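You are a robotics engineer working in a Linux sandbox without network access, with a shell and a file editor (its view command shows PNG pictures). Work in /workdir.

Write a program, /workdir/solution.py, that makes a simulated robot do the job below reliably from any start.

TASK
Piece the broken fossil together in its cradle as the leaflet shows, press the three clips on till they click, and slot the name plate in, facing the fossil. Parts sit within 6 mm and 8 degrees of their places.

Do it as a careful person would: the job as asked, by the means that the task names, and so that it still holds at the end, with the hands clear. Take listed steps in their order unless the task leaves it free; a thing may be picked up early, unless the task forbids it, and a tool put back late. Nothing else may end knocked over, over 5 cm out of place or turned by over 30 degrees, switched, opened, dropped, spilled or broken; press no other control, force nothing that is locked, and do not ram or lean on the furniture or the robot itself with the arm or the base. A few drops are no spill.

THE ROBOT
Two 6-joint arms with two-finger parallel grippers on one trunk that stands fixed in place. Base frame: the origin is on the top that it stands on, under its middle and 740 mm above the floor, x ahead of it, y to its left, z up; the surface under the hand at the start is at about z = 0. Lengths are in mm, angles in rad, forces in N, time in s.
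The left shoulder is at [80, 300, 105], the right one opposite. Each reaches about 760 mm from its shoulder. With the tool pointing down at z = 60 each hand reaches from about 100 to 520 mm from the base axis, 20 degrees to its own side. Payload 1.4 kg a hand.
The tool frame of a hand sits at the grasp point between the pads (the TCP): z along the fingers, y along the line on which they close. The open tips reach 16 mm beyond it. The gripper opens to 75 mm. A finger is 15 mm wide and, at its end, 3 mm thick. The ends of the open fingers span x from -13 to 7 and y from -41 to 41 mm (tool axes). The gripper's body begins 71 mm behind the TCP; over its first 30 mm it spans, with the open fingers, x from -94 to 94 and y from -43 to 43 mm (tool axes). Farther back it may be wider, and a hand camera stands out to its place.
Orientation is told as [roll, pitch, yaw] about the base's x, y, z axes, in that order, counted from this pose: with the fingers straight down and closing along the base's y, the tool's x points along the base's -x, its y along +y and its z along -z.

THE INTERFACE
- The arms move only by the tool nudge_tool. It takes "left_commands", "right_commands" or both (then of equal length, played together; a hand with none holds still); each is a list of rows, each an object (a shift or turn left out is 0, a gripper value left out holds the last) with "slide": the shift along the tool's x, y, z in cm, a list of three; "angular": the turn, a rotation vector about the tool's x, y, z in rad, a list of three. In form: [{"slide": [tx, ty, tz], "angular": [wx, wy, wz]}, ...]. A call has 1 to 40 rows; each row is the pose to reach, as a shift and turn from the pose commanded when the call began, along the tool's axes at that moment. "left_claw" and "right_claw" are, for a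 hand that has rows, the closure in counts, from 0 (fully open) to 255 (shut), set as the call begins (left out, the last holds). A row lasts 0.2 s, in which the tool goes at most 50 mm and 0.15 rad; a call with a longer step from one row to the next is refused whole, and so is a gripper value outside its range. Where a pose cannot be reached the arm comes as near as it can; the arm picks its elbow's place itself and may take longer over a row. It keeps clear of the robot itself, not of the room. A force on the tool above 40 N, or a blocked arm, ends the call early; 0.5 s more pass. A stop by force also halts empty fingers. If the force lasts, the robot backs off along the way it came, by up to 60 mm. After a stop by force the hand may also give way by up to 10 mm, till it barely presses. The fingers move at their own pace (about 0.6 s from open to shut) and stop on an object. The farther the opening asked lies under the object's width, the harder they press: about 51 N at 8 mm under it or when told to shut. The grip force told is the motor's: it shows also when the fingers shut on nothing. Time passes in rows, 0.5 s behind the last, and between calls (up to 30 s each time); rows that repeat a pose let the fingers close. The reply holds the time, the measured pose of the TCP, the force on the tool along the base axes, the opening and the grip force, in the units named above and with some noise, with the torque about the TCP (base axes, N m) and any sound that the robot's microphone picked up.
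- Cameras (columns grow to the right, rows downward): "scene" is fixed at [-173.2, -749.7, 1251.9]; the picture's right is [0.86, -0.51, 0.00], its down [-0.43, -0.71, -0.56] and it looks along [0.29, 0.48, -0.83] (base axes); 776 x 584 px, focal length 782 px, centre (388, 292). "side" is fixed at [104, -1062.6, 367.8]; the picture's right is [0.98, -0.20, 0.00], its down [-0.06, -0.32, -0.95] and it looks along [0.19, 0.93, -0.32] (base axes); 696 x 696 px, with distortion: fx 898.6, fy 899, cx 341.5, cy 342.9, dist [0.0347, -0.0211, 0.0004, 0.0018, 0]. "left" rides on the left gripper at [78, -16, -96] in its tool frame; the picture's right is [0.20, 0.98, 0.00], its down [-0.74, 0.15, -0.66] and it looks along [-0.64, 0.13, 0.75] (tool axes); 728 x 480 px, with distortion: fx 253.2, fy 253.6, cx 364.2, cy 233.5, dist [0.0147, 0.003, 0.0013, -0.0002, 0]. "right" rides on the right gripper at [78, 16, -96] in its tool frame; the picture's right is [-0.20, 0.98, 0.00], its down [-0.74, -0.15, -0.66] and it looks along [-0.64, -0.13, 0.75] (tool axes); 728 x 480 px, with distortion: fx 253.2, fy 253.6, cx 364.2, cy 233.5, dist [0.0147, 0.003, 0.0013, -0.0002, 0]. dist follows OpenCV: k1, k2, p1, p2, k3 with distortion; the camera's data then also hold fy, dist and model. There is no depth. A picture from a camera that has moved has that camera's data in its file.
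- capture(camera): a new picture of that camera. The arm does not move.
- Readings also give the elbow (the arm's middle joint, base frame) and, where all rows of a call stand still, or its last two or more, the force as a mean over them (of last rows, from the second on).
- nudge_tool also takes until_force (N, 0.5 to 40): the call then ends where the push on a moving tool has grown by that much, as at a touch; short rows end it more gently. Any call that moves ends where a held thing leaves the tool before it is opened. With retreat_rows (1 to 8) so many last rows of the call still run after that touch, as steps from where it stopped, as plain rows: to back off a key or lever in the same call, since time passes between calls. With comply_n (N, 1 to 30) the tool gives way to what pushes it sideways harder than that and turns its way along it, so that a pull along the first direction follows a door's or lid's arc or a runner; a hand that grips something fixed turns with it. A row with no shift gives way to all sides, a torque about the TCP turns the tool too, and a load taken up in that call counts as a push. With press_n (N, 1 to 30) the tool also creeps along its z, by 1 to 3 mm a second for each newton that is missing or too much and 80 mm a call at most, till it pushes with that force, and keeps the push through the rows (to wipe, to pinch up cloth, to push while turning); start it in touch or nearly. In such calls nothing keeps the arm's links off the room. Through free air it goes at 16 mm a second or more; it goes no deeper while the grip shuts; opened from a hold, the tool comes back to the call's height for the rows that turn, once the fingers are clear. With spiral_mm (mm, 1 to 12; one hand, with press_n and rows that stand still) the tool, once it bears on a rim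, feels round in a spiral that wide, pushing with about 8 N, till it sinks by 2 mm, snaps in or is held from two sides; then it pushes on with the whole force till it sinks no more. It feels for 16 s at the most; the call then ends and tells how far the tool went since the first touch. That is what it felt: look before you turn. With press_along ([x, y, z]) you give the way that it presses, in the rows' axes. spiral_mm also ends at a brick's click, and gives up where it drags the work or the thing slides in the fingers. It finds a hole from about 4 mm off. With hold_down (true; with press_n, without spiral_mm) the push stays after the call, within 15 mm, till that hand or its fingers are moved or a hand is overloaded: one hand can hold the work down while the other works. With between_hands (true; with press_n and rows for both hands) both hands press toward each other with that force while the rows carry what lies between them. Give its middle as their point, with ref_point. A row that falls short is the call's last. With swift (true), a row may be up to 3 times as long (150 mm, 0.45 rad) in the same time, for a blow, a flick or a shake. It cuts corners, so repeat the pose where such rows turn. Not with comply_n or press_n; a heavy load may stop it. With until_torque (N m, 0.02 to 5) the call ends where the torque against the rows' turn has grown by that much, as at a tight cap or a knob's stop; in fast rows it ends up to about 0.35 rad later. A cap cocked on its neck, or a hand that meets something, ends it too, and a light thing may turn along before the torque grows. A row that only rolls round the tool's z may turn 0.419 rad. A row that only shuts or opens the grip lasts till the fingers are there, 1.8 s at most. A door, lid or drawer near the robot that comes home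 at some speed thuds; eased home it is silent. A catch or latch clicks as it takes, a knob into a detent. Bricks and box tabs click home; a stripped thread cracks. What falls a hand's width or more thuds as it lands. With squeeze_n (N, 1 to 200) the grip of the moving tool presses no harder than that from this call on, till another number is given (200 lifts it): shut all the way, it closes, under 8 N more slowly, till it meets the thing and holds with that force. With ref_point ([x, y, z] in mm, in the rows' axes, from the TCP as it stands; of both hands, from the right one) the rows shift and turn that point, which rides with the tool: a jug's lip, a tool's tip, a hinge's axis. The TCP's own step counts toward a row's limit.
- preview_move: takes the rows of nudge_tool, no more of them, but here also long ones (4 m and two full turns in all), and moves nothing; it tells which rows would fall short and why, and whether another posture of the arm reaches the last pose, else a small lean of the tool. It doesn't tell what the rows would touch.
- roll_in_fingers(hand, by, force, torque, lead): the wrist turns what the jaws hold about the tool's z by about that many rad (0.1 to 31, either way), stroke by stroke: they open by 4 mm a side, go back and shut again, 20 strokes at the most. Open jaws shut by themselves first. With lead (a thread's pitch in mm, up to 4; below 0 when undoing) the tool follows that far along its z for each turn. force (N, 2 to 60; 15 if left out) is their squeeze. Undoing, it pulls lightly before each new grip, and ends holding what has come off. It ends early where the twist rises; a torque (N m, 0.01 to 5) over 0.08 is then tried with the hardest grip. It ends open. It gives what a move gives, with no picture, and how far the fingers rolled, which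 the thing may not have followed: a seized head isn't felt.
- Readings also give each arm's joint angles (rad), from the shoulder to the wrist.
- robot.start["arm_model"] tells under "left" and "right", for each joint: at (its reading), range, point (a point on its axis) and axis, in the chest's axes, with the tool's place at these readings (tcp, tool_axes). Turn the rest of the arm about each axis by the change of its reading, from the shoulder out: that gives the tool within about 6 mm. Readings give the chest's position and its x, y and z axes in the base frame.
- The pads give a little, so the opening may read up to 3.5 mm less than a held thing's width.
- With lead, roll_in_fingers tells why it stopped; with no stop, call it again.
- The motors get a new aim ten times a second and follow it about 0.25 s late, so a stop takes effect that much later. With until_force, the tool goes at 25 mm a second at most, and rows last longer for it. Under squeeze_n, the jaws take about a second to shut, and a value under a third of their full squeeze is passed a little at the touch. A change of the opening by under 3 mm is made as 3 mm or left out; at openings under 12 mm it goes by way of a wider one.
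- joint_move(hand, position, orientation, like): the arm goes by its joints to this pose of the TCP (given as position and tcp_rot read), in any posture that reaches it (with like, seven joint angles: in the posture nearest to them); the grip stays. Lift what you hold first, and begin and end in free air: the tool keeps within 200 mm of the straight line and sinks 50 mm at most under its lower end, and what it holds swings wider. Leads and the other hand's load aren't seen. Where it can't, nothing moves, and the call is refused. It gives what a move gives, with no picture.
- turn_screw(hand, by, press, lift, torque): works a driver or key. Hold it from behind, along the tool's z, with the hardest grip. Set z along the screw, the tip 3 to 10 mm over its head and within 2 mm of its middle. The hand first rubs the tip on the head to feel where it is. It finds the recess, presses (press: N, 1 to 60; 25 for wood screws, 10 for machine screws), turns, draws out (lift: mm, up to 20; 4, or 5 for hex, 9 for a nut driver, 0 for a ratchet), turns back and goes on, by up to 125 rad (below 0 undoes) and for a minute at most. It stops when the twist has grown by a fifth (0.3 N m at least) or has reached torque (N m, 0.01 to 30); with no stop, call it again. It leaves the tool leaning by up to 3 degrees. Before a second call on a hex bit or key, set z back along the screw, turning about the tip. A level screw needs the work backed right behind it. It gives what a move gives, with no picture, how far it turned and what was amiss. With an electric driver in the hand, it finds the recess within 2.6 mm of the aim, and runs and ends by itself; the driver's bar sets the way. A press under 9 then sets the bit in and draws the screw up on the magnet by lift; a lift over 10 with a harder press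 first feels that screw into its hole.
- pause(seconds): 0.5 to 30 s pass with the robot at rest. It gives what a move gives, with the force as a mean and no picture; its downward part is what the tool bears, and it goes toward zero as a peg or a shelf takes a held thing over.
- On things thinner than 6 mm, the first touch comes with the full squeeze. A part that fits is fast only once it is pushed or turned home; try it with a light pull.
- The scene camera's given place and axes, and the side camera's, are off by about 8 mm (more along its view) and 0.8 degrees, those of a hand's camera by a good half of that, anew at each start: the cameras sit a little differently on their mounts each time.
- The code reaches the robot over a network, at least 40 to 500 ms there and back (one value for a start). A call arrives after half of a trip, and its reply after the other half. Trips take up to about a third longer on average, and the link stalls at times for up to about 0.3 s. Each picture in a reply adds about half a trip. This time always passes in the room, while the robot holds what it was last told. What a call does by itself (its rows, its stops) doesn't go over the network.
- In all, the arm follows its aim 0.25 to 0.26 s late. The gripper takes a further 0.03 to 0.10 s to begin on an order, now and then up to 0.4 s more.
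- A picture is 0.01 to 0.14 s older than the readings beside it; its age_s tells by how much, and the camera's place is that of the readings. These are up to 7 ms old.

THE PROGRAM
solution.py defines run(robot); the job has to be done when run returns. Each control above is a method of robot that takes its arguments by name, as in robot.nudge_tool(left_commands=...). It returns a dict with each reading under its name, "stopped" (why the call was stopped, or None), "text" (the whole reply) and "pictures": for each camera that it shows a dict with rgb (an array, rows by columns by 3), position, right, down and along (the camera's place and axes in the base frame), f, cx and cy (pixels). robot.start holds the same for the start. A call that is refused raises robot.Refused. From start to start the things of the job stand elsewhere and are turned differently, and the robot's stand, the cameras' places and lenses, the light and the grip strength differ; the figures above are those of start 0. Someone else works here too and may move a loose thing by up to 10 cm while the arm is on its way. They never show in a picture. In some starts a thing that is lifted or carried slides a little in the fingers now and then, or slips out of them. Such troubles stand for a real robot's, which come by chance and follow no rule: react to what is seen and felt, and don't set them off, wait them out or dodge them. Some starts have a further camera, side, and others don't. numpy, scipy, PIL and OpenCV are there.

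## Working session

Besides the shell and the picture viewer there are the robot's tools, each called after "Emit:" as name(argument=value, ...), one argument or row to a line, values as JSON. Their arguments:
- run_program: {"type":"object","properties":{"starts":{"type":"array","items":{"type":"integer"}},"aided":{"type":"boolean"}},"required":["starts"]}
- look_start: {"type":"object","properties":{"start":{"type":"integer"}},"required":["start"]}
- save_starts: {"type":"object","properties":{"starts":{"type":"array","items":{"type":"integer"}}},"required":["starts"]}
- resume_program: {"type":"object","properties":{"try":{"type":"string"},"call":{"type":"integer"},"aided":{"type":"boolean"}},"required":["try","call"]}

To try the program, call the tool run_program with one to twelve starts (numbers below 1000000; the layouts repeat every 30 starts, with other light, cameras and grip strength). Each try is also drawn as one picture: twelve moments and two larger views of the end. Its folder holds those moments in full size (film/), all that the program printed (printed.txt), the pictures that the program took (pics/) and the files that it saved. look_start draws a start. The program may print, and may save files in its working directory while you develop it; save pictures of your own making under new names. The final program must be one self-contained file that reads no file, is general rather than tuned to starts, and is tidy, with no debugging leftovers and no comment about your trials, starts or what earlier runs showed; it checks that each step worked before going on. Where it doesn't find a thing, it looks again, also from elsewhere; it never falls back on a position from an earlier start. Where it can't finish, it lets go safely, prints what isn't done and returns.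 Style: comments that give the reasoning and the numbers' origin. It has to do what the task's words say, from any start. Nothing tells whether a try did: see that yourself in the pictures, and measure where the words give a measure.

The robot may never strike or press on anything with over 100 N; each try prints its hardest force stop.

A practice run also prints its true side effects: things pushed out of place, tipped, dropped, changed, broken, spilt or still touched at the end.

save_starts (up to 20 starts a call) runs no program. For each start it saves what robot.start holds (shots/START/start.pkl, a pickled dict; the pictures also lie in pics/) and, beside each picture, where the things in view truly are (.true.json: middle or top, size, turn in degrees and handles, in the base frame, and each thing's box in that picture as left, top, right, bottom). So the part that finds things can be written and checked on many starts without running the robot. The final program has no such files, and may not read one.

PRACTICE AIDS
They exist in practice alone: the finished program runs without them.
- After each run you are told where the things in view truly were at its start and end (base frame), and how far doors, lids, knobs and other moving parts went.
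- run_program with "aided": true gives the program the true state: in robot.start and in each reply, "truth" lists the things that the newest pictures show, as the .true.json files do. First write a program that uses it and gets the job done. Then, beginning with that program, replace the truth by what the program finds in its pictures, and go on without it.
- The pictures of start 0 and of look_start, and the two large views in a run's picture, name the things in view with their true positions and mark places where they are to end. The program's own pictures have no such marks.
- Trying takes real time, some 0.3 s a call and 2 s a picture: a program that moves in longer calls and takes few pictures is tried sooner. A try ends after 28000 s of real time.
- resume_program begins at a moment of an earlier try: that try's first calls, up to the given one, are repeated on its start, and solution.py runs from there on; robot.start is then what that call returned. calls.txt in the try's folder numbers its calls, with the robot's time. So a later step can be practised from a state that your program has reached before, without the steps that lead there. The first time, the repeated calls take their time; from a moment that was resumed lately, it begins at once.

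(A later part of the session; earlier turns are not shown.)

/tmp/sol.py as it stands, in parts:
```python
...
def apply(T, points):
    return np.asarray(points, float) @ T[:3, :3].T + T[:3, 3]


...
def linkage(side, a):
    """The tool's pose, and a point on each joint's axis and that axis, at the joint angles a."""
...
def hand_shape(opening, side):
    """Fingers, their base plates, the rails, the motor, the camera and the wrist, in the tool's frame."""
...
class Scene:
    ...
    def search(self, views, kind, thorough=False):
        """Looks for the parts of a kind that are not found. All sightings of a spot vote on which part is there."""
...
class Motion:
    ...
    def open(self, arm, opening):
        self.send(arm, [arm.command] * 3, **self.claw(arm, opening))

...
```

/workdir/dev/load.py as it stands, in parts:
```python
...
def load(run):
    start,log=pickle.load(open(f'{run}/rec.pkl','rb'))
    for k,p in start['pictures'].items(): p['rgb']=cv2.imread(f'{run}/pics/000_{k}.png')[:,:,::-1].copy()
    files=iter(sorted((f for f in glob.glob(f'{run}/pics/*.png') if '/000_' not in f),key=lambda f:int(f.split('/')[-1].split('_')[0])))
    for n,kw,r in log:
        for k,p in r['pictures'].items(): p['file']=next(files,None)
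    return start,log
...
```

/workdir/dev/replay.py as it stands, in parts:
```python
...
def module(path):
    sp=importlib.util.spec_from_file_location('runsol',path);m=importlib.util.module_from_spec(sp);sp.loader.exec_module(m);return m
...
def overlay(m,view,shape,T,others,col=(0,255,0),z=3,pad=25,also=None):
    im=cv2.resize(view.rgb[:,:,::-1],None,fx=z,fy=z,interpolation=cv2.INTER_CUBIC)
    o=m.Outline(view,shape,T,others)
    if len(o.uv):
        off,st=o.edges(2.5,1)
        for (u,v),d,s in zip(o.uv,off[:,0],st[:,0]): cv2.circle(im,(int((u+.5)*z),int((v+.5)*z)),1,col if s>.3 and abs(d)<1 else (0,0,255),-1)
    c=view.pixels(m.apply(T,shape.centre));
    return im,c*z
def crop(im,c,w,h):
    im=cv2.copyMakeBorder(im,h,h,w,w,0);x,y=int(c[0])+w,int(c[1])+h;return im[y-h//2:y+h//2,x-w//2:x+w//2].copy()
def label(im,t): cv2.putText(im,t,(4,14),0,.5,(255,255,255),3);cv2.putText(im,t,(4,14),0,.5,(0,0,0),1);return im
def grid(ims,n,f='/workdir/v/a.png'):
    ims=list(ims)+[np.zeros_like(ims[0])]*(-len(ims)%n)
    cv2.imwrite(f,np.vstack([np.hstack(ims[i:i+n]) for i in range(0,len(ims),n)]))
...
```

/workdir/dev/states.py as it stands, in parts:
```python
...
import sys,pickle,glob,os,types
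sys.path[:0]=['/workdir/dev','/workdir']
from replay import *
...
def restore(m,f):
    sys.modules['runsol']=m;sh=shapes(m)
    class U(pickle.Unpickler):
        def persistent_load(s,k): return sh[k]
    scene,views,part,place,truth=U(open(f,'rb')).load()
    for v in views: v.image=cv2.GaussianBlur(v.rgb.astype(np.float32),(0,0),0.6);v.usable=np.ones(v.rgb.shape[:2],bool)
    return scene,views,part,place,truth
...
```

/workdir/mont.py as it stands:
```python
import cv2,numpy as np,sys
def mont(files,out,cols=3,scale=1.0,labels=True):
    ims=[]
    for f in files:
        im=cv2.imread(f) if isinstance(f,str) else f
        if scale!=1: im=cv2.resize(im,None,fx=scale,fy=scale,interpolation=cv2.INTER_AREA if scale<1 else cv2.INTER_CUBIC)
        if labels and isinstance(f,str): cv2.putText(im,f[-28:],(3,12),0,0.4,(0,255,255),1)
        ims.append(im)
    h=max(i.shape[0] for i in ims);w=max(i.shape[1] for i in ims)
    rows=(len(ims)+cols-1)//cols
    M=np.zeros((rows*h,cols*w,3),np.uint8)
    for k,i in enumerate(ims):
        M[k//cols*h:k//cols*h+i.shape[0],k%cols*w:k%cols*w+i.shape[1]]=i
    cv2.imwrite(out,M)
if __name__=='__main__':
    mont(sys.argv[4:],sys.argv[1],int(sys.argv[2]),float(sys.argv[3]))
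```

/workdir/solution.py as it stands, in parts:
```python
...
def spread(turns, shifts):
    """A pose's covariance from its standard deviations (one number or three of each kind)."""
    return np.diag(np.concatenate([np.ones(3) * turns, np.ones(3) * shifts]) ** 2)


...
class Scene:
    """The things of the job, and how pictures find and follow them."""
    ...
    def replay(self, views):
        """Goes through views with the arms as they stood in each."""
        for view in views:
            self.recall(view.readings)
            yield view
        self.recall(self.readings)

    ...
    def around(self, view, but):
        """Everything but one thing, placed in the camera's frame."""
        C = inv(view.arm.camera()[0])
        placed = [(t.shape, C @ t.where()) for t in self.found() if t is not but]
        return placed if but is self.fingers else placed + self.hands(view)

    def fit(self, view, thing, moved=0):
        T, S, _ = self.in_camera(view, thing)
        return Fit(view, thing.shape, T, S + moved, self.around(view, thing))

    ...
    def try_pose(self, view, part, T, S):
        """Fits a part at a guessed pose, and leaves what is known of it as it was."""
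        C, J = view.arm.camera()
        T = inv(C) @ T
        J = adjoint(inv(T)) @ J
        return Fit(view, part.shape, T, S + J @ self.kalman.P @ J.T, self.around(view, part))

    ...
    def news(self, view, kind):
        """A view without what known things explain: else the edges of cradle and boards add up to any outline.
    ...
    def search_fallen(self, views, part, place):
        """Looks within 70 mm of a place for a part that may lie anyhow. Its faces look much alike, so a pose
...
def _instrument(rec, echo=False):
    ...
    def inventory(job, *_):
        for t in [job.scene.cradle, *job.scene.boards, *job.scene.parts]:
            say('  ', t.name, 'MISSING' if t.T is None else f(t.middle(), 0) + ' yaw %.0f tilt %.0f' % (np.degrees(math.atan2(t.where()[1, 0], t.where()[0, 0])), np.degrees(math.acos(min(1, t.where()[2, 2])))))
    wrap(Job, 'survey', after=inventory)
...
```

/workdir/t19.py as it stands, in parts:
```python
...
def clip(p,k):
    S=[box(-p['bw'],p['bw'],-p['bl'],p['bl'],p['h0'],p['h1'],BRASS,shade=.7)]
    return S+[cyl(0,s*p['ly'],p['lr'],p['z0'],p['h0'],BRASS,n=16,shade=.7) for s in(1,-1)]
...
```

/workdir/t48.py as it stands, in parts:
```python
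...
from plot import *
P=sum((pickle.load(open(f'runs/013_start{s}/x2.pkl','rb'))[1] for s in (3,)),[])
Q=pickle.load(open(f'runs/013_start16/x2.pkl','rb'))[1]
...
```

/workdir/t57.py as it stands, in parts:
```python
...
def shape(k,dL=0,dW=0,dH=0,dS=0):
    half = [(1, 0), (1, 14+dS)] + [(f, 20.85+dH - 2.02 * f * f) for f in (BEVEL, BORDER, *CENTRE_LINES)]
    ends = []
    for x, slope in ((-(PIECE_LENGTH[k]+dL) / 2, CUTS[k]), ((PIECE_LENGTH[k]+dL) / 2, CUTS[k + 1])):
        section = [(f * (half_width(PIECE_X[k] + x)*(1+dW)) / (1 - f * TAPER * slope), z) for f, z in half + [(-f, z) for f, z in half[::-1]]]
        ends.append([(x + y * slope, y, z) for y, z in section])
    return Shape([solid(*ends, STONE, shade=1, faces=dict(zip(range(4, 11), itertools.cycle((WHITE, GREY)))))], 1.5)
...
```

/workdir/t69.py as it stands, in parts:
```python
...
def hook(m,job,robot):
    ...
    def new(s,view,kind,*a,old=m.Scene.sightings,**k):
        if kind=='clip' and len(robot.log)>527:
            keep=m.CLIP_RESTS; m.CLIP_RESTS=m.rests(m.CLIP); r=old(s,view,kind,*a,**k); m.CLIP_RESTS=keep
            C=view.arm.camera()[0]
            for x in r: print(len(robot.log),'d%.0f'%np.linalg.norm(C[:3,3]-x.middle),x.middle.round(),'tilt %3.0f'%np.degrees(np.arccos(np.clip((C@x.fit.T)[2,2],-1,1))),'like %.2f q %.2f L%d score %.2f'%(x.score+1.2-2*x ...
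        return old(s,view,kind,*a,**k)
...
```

View /workdir/v/a.png

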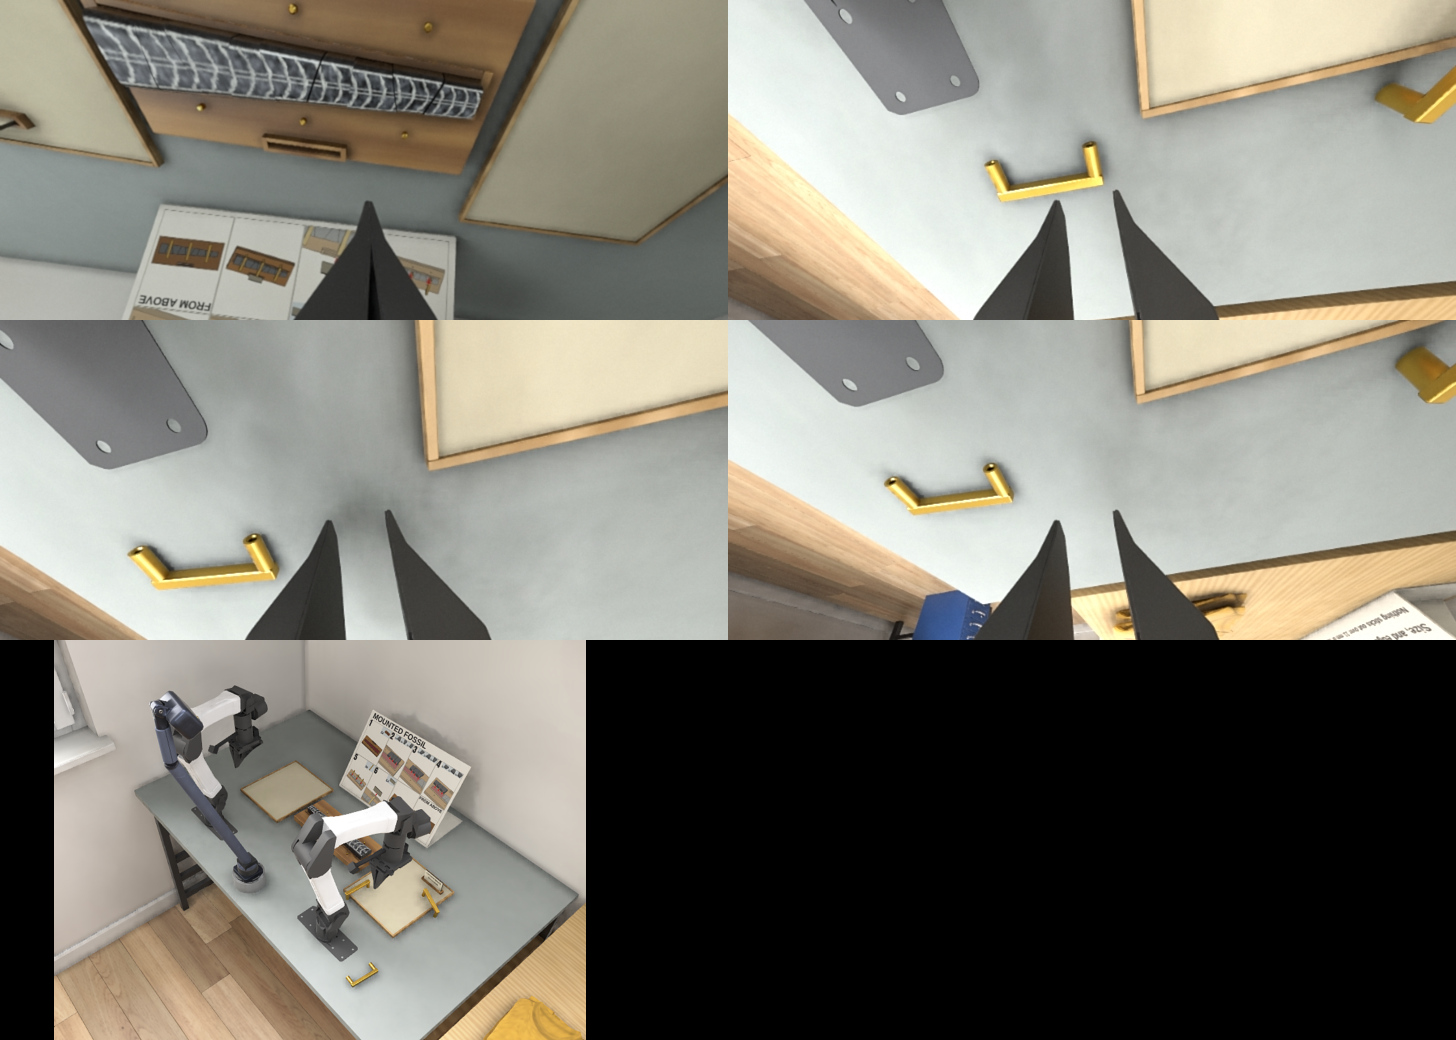

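```bash
cd /workdir && sed -n 95,170p src/a_geometry.py; grep -n "hand\[:, 0\]\|min() - 25" -r dev/*.py src_0*/ | head; ls *.py | tr '\n' ' '; ls notes* NOTES* 2>/dev/null
```

```text
def spread(turns, shifts):
    """A pose's covariance from its standard deviations (one number or three of each kind)."""
    return np.diag(np.concatenate([np.ones(3) * turns, np.ones(3) * shifts]) ** 2)


# ----------------------------------------------------------------------------------- kinematics

# Link sizes and joint ranges are those of robot.start["arm_model"], with the joints counted so that
# all are 0 with the upper arm upright, the forearm level and the fingers down. The elbow's range is
# cut short of its full stretch.
SIDES = {"left": 1, "right": -1}
UPPER_ARM, FOREARM, WRIST = 264.0, np.array([245.0, 0.0, 60.0]), 74.0
WRIST_TO_TCP = np.array([44.0, 0.0, 166.3])
LOWEST = np.array([-2.58, -1.535, -0.95, -3.106, -1.535, -2.059])
HIGHEST = np.array([2.58, 2.059, 1.483, -0.035, 1.535, 2.059])


def spare_travel(a):
    return np.minimum(a - LOWEST, HIGHEST - a).min()


def arm_foot(side):
    return np.array([60.0, 300.0 * side, 105.0])


def linkage(side, a):
    """The tool's pose, and a point on each joint's axis and that axis, at the joint angles a."""
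    foot, R = arm_foot(side), rz(a[0])
    across = R[:, 1]
    shoulder = foot + 20 * R[:, 0]
    elbow = shoulder + UPPER_ARM * (R @ ry(a[1]))[:, 2]
    wrist = elbow + R @ ry(a[1] + a[2]) @ FOREARM
    R = R @ ry(a[1] + a[2] + a[3])
    knuckle = wrist - WRIST * R[:, 2]
    S = R @ rx(a[4]) @ rz(a[5]) @ DOWN
    return (pose(S, knuckle + S @ WRIST_TO_TCP), np.array([foot, shoulder, elbow, wrist, knuckle, knuckle]),
            np.array([UP, across, across, across, R[:, 0], -S[:, 2]]))


def jacobian(T, points, axes):
    """How the tool's pose changes with each joint."""
    return np.hstack([axes @ T[:3, :3], np.cross(axes, T[:3, 3] - points) @ T[:3, :3]]).T


def joint_angles(side, T):
    """The joint angles for a tool pose, elbow up, whatever their ranges. Too far a pose stretches the elbow."""
    w = T[:3, 3] - T[:3, :3] @ WRIST_TO_TCP - arm_foot(side)
    base = math.atan2(w[1], w[0])
    M = rz(-base) @ T[:3, :3] @ DOWN
    pitch = math.atan2(M[0, 2], M[2, 2])
    x, z = math.hypot(w[0], w[1]) - 20 + WRIST * math.sin(pitch), w[2] + WRIST * math.cos(pitch)
    d = math.hypot(x, z)
    c = (UPPER_ARM ** 2 + d * d - FOREARM @ FOREARM) / (2 * UPPER_ARM * d)
    shoulder = math.atan2(x, z) - math.acos(max(-1, min(1, c)))
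    fore = (math.atan2(UPPER_ARM * math.cos(shoulder) - z, x - UPPER_ARM * math.sin(shoulder))
            + math.atan2(FOREARM[2], FOREARM[0]))
    return np.array([base, shoulder, fore - shoulder, pitch - fore, math.asin(max(-1, min(1, -M[1, 2]))),
                     math.atan2(M[1, 0], M[1, 1])])


# Rough masses (kg) of upper arm, forearm, wrist, knuckle and hand, and which of them each joint bears.
BORNE = np.array([1.4, 1.0, 0.45, 0.35, 0.8]) * np.triu(np.ones((6, 5)), -1)


def weight_torques(T, points, axes):
    """The torque (N m) that the arm's own weight puts on each joint."""
    centres = np.vstack([(points[1:4] + points[2:5]) / 2, points[4], apply(T, [-35, 0, -105])])
    lever = BORNE @ centres - BORNE.sum(1)[:, None] * points
    return 9.81e-3 * (lever[:, 0] * axes[:, 1] - lever[:, 1] * axes[:, 0])
src_015/f_planning.py:112:                   (np.hypot(x - 15, y) - 70 - radius).min(), hand[:, 0].min() - 25,
src_016/f_planning.py:125:                   (np.hypot(x - 15, y) - 70 - radius).min(), hand[:, 0].min() - 25,
src_019/f_planning.py:127:                   (np.hypot(x - 15, y) - 70 - radius).min(), hand[:, 0].min() - 25,
src_020/f_planning.py:153:                   (np.hypot(x - 15, y) - 70 - radius).min(), hand[:, 0].min() - 25,
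cr.py e1.py e2.py e3.py g.py kin0.py mont.py solution.py st.py t1.py t10.py t11.py t12.py t13.py t14.py t15.py t16.py t17.py t18.py t19.py t2.py t20.py t21.py t22.py t23.py t24.py t25.py t26.py t27.py t28.py t29.py t3.py t30.py t31.py t32.py t33.py t34.py t35.py t36.py t37.py t38.py t39.py t4.py t40.py t41.py t42.py t43.py t44.py t45.py t46.py t47.py t48.py t49.py t5.py t50.py t51.py t52.py t53.py t54.py t55.py t56.py t57.py t58.py t6.py t60.py t61.py t62.py t63.py t64.py t65.py t66.py t67.py t68.py t69.py t7.py t70.py t71.py t72.py t73.py t74.py t75.py t76.py t77.py t78.py t79.py t8.py t80.py t9.py tab.py tab2.py tru.py zoom.py 
```

```bash
cd /workdir && python - <<'EOF'
import cv2,glob,numpy as np,re,sys
sys.path[:0]=['dev']
from replay import grid,label
seen={}
for f in sorted(glob.glob('runs/*/film/00_*.png')):
    s=int(re.search(r'start(\d+)',f).group(1))%30
    seen[s]=f
print(sorted(seen))
grid([label(cv2.resize(cv2.imread(seen[s])[:,40:600],None,fx=.5,fy=.5,interpolation=cv2.INTER_AREA),str(s)) for s in sorted(seen)],5)
EOF
```

```text
[0, 1, 2, 3, 4, 5, 6, 7, 8, 9, 10, 11, 12, 13, 14, 15, 16, 17, 18, 19, 20, 21, 22, 23, 24, 25, 26, 27, 28, 29]
```

View /workdir/v/a.png

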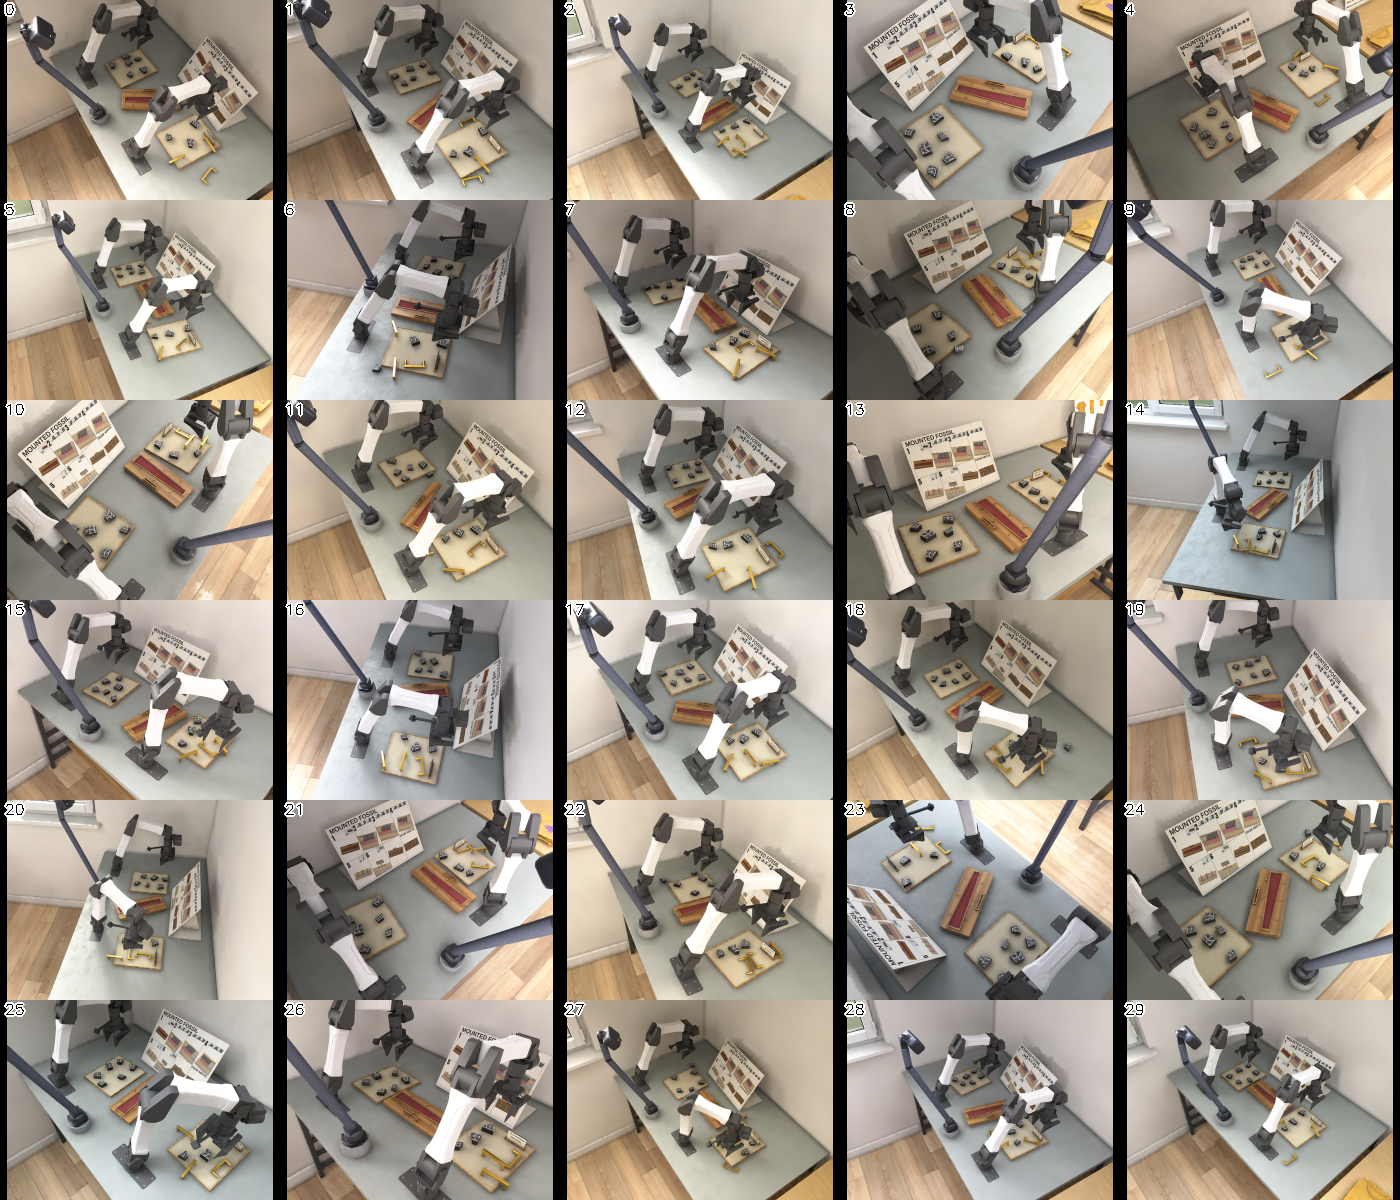

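```bash
cd /workdir && grep -l preview_move -r dev runs/*/solution.py *.py 2>/dev/null | head; cat dev/build.py; cat dev/rec.py
```

```text
dev/x2.py
runs/004_start0/solution.py
runs/013_start16/solution.py
runs/013_start3/solution.py
import glob,sys
def source(): return ''.join(open(f).read() for f in sorted(glob.glob('/workdir/src/[a-z]_*.py')))
if __name__=='__main__':
    s=source()
    for f in sys.argv[1:]: s+=open(f).read()
    compile(s,'solution.py','exec');open('/workdir/solution.py','w').write(s);print(s.count('\n'),'lines')


class _Recorder:
    def __init__(s, robot):
        s._r, s.start, s.Refused, s.log = robot, robot.start, robot.Refused, []

    @staticmethod
    def _slim(r):
        return {**r, 'pictures': {k: {a: b for a, b in p.items() if a != 'rgb'} for k, p in r.get('pictures', {}).items()}}

    def __getattr__(s, name):
        def call(**kw):
            r = getattr(s._r, name)(**kw)
            s.log.append((name, kw, s._slim(r)))
            return r
        return call


_run = run


def run(robot):
    import pickle, time
    rec = _Recorder(robot)
    out = _instrument(rec)
    try:
        _run(rec)
    finally:
        open('trace.txt', 'w').write('\n'.join(out))
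        pickle.dump((rec._slim(rec.start), rec.log), open('rec.pkl', 'wb'))
```

```bash
cd /workdir && cat dev/x2.py; head -c 1500 runs/013_start3/printed.txt; ls runs/013_start3
```

```text
def _jobrun(self):
    import pickle
    rng = np.random.default_rng(1)
    m, out = self.motion, []
    for arm, (x, y, yaw, pitch) in zip(self.scene.arms * 2, [(330, 120, -0.5, 0), (300, -120, 1.2, 0.2), (400, 300, 0.3, -0.3), (240, -300, -0.6, 0)]):
        T0 = pose(rz(yaw) @ ry(pitch) @ DOWN, (x, y, 105))
        P = lambda d, h: joint_angles(arm.side, shift(d[0], d[1], h) @ T0)
        m.go(arm, P((0, 0), 0))
        for mode in range(5):
            for k in range(8):
                d = rng.uniform(-1.5, 1.5, 2)
                up, dn = P(d, 6), P(d, 0)
                s = np.array([1, 0, 0, 0, 1, 1.0])
                if mode == 0: rows = [up, up, (up + dn) / 2, dn, dn]
                if mode == 1: rows = [up + 0.014 * s, up + 0.014 * s, up, (up + dn) / 2, dn, dn]
                if mode == 2: rows = [up] * 2 + [(up + dn) / 2] + [dn] * 10
                if mode == 3: rows = [up] + [dn + a * (-1) ** i for i, a in enumerate((0.014, 0.012, 0.01, 0.008, 0.006, 0.004, 0.002))] + [dn]
                if mode == 4: rows = [up] + [dn + a * (-1) ** i for i, a in enumerate((0.009, 0.007, 0.005, 0.003)) for _ in (0, 1)] + [dn]
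                m.send(arm, rows)
                out.append((arm.name, x, mode, dn, arm.joints.copy()))
        m.send(arm, [P((0, 0), 30)] * 2); m.send(arm, [P((0, 0), 15), P((0, 0), 0)])
        for k in range(10):
            out.append((arm.name, x, 9, arm.command, arm.joints.copy()))
            m.send(arm, [arm.command])
    probes = []
    for arm in self.scene.arms:
        m.park(arm)
    for arm in self.scene.arms:
        base = inv(linkage(arm.side, arm.command)[0])
        n = 0
        while n < 260:
            r, b = rng.uniform(70, 290), rng.uniform(-1.75, 0.7) * arm.side
            T = pose(rz(b) @ ry(rng.uniform(-0.65, 0.5)) @ rx(rng.uniform(-0.4, 0.4)) @ rz(rng.uniform(-2, 2)) @ DOWN, arm_foot(arm.side) * [1, 1, 0] + (r * math.cos(b), r * math.sin(b), rng.uniform(20, 150)))
            a = joint_angles(arm.side, T)
            if spare_travel(a) < 0.03: continue
            n += 1
            D = base @ T
            try:
                text = self.robot.preview_move(**{arm.name + "_commands": [{"slide": (D[:3, 3] / 10).tolist(), "angular": turn_vector(D[:3, :3]).tolist()}]})["text"]
            except self.robot.Refused as e:
                text = "REFUSED " + str(e)
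            probes.append((arm.side, a, text))
    pickle.dump((out, probes), open("x2.pkl", "wb"))


Job.run = _jobrun
calls.txt
film
film.png
pics
printed.txt
solution.py
x2.pkl
```

```bash
cd /workdir && cat > t81.py <<'EOF'
from dev.load import *
import collections
probes=sum([pickle.load(open(f'runs/013_start{s}/x2.pkl','rb'))[1] for s in (3,16)],[])
print(collections.Counter(t[:160] if 'short' not in t else __import__('re').sub(r'[\d.]+','N',t)[:260] for s,a,t in probes).most_common(6))
rows=[]
for side,a,t in probes:
    read,points,_=linkage(side,a);hand=apply(read,hand_shape(40,side).corners)
    foot=np.clip(hand,points[0]*[1,1,0],points[0])
    rows.append((np.linalg.norm(hand-foot,axis=1).min(),hand[:,0].min(),hand[hand[:,0].argmin(),1]*side,'itself' in t or 'own' in t,t))
for r in sorted(rows,key=lambda r:r[1]):
    if r[1]<40 and r[0]>85: print('%.0f x %.0f y %.0f'%r[:3],r[3],r[4][:100].replace('\n',' ') if r[3] else '')
EOF
python t81.py | cut -c1-900 | head -70
```

```text
[('every row is in reach', 671), ("right hand would fall short: row N (row N: the arm would meet the robot's body; short by N mm and N rad; no clear posture reaches the last pose from here)", 68), ("left hand would fall short: row N (row N: the arm would meet the robot's body; short by N mm and N rad; no clear posture reaches the last pose from here)", 46), ("left hand would fall short: row N (row N: the arm would meet the robot's body; short by N mm and N rad; no clear posture reaches the last pose from here; it does with the tool turned by [-N, N, -N] rad about the base axes)", 32), ("left hand would fall short: row N (row N: the arm would meet the robot's body; short by N mm and N rad; another posture of the arm reaches the last pose)", 28), ("right hand would fall short: row N (row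 N: the arm would meet the robot's body; short by N mm and N rad; no clear posture reaches the last pose
102 x -115 y 142 False 
102 x -115 y 142 False 
127 x -95 y 172 False 
127 x -95 y 172 False 
86 x -73 y 156 False 
86 x -73 y 156 False 
182 x -72 y 73 False 
182 x -72 y 73 False 
236 x -72 y -3 False 
236 x -72 y -3 False 
203 x -70 y 113 False 
203 x -70 y 113 False 
194 x -70 y 42 False 
194 x -70 y 42 False 
174 x -69 y 54 False 
174 x -69 y 54 False 
155 x -69 y 148 False 
155 x -69 y 148 False 
147 x -65 y -1 False 
147 x -65 y -1 False 
161 x -63 y 115 False 
161 x -63 y 115 False 
213 x -60 y -9 False 
213 x -60 y -9 False 
110 x -59 y 142 False 
110 x -59 y 142 False 
90 x -57 y 156 False 
90 x -57 y 156 False 
193 x -56 y 107 False 
193 x -56 y 107 False 
207 x -56 y 95 False 
207 x -56 y 95 False 
86 x -50 y 204 False 
86 x -50 y 204 False 
89 x -49 y 208 False 
89 x -49 y 208 False 
180 x -48 y -48 False 
180 x -48 y -48 False 
217 x -48 y 33 False 
217 x -48 y 33 False 
131 x -46 y 101 False 
131 x -46 y 101 False 
169 x -43 y 168 False 
169 x -43 y 168 False 
141 x -42 y 8 False 
141 x -42 y 8 False 
179 x -42 y 85 False 
179 x -42 y 85 False 
85 x -41 y 222 False 
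85 x -41 y 222 False 
85 x -38 y 142 False 
85 x -38 y 142 False 
210 x -31 y 53 False 
210 x -31 y 53 False 
109 x -31 y 117 False 
109 x -31 y 117 False 
124 x -30 y 123 False 
124 x -30 y 123 False 
180 x -29 y 58 False 
180 x -29 y 58 False 
180 x -27 y 53 False 
180 x -27 y 53 False 
134 x -26 y 136 False 
134 x -26 y 136 False 
118 x -26 y 136 False 
118 x -26 y 136 False 
178 x -22 y 41 False 
178 x -22 y 41 False 
126 x -22 y 124 False 
```

```bash
cd /workdir && cat > t81.py <<'EOF'
from dev.load import *
probes=pickle.load(open('runs/013_start3/x2.pkl','rb'))[1]
rows=[]
for side,a,t in probes:
    read,points,_=linkage(side,a);hand=apply(read,hand_shape(40,side).corners)
    foot=np.clip(hand,points[0]*[1,1,0],points[0])
    rows.append((np.linalg.norm(hand-foot,axis=1).min(),hand[:,0].min(),hand[hand[:,0].argmin(),1]*side,'body' in t,np.hypot(hand[:,0]-15,hand[:,1]).min(),read[1,3]*side,t))
R=np.array([r[:6] for r in rows])
for lo,hi in [(-200,-50),(-50,-25),(-25,0),(0,25),(25,50),(50,400)]:
    print('x',lo,hi,end=': ')
    for a,b in [(0,50),(50,65),(65,80),(80,92),(92,110),(110,400)]:
        k=(R[:,1]>=lo)&(R[:,1]<hi)&(R[:,0]>=a)&(R[:,0]<b)
        print('foot %d-%d %d/%d'%(a,b,R[k,3].sum(),k.sum()),end='  ')
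    print()
print(R[(R[:,3]>0)&(R[:,0]>92)].round())
print('outer side',R[(R[:,5]>330)&(R[:,1]<60)].round())
EOF
python t81.py | cut -c1-200 | head -70
```

```text
x -200 -50: foot 0-50 2/2  foot 50-65 5/5  foot 65-80 3/4  foot 80-92 3/3  foot 92-110 2/2  foot 110-400 8/12  
x -50 -25: foot 0-50 5/5  foot 50-65 2/2  foot 65-80 2/2  foot 80-92 5/5  foot 92-110 1/1  foot 110-400 4/12  
x -25 0: foot 0-50 8/9  foot 50-65 2/2  foot 65-80 5/6  foot 80-92 1/1  foot 92-110 1/8  foot 110-400 5/19  
x 0 25: foot 0-50 13/13  foot 50-65 9/10  foot 65-80 7/7  foot 80-92 2/2  foot 92-110 2/2  foot 110-400 3/22  
x 25 50: foot 0-50 16/16  foot 50-65 3/5  foot 65-80 6/9  foot 80-92 2/3  foot 92-110 0/2  foot 110-400 1/17  
x 50 400: foot 0-50 17/17  foot 50-65 10/13  foot 65-80 11/20  foot 80-92 3/24  foot 92-110 1/30  foot 110-400 0/208  
[[ 124.  -30.  123.    1.   47.   90.]
 [ 139.   42.   68.    1.   69.   92.]
 [ 239.    7.  -57.    1.    8.   31.]
 [ 161.  -63.  115.    1.   51.  102.]
 [  98.   59.  180.    1.  118.  116.]
 [ 180.  -48.  -48.    1.   19.   95.]
 [ 208.  -12.   77.    1.   11.   42.]
 [ 193.  -56.  107.    1.   32.   69.]
 [ 189.   12.   71.    1.   19.   89.]
 [ 115.  -11.  114.    1.   75.  144.]
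 [ 182.  -72.   73.    1.   15.   20.]
 [ 174.  -69.   54.    1.   30.   55.]
 [ 103.   14.   -0.    1.    1.  148.]
 [ 141.  -42.    8.    1.   10.   59.]
 [ 213.  -60.   -9.    1.   12.   28.]
 [ 110.  -59.  142.    1.  105.  135.]
 [ 102. -115.  142.    1.   60.  119.]
 [ 113.   12.   75.    1.   63.  162.]
 [ 118.  -26.  136.    1.   74.  155.]
 [ 207.  -56.   95.    1.    8.   68.]
 [ 109.  -20.  120.    1.    7.   55.]
 [ 203.  -70.  113.    1.    3.   21.]
 [ 178.  -22.   41.    1.   12.   14.]
 [ 129.  -18.   85.    1.   40.   80.]
 [ 147.  -65.   -1.    1.   22.   80.]
 [ 108.    9.  101.    1.    1.   96.]
 [ 126.  -17.  -19.    1.    5.   34.]
 [ 109.  -31.  117.    1.   84.  152.]]
outer side [[ 63.  -2. 367.   1. 325. 368.]
 [ 51.  26. 344.   0. 343. 380.]
 [ 31.  57. 291.   1. 255. 331.]
 [ 33. -12. 336.   1. 213. 332.]
 [ 45.  54. 372.   1. 235. 336.]
 [ 75.  42. 353.   1. 317. 364.]
 [ 60.  25. 368.   1. 224. 348.]
 [ 14. -36. 390.   1. 234. 335.]
 [ 90.  59. 449.   0. 321. 361.]
 [ 35.  43. 380.   1. 256. 357.]
 [ 33.  -7. 304.   1. 216. 348.]]
```

```bash
cd /workdir && ls states | grep 021; cat > t76.py <<'EOF'
import sys,glob,pickle,time
sys.path[:0]=['/workdir/dev','/workdir']
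from states import *
m=module('solution.py')
ims=[]
for f in sys.argv[1:]:
    self,views,part,place,truth=restore(m,'states/'+f+'.pkl')
    log=[];old=m.Scene.judge
    def judge(s,*a): r=old(s,*a);log.append(r);return r
    m.Scene.judge=judge
    self.search_fallen(views,part,place);m.Scene.judge=old
    log.sort(key=lambda r:-r[0])
    for s,T in log[:3]: print(f,'%.2f'%s,m.apply(T,part.shape.centre).round(),'tilt %.0f'%np.degrees(np.arccos(T[2,2])))
    T=log[0][1];part.T=None
    for v in self.replay((views*3)[:3]):
        w=self.news(v,part.kind);fit=self.try_pose(w,part,T,m.spread(.04,2))
        im,c=overlay(m,w,part.shape,fit.T,self.around(v,part),z=3)
        ims.append(label(crop(im,c,480,360),f+' %.2f L%d'%(fit.quality,fit.length)))
grid(ims,3)
EOF
OMP_NUM_THREADS=1 python t76.py $(ls states | grep 021_start66 | head -2 | sed 's/.pkl//')
```

```text
021_start66_180.pkl
021_start66_220.pkl
021_start66_227.pkl
021_start66_234.pkl
021_start66_240.pkl
021_start66_282.pkl
021_start66_289.pkl
021_start66_180 0.30 [ 378. -189.   24.] tilt 94
021_start66_180 0.26 [ 378. -190.   21.] tilt 104
021_start66_180 0.26 [ 375. -200.   14.] tilt 85
021_start66_220 0.32 [ 446. -171.   49.] tilt 66
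021_start66_220 0.27 [ 377. -189.   24.] tilt 94
021_start66_220 0.27 [ 378. -188.   25.] tilt 92
```

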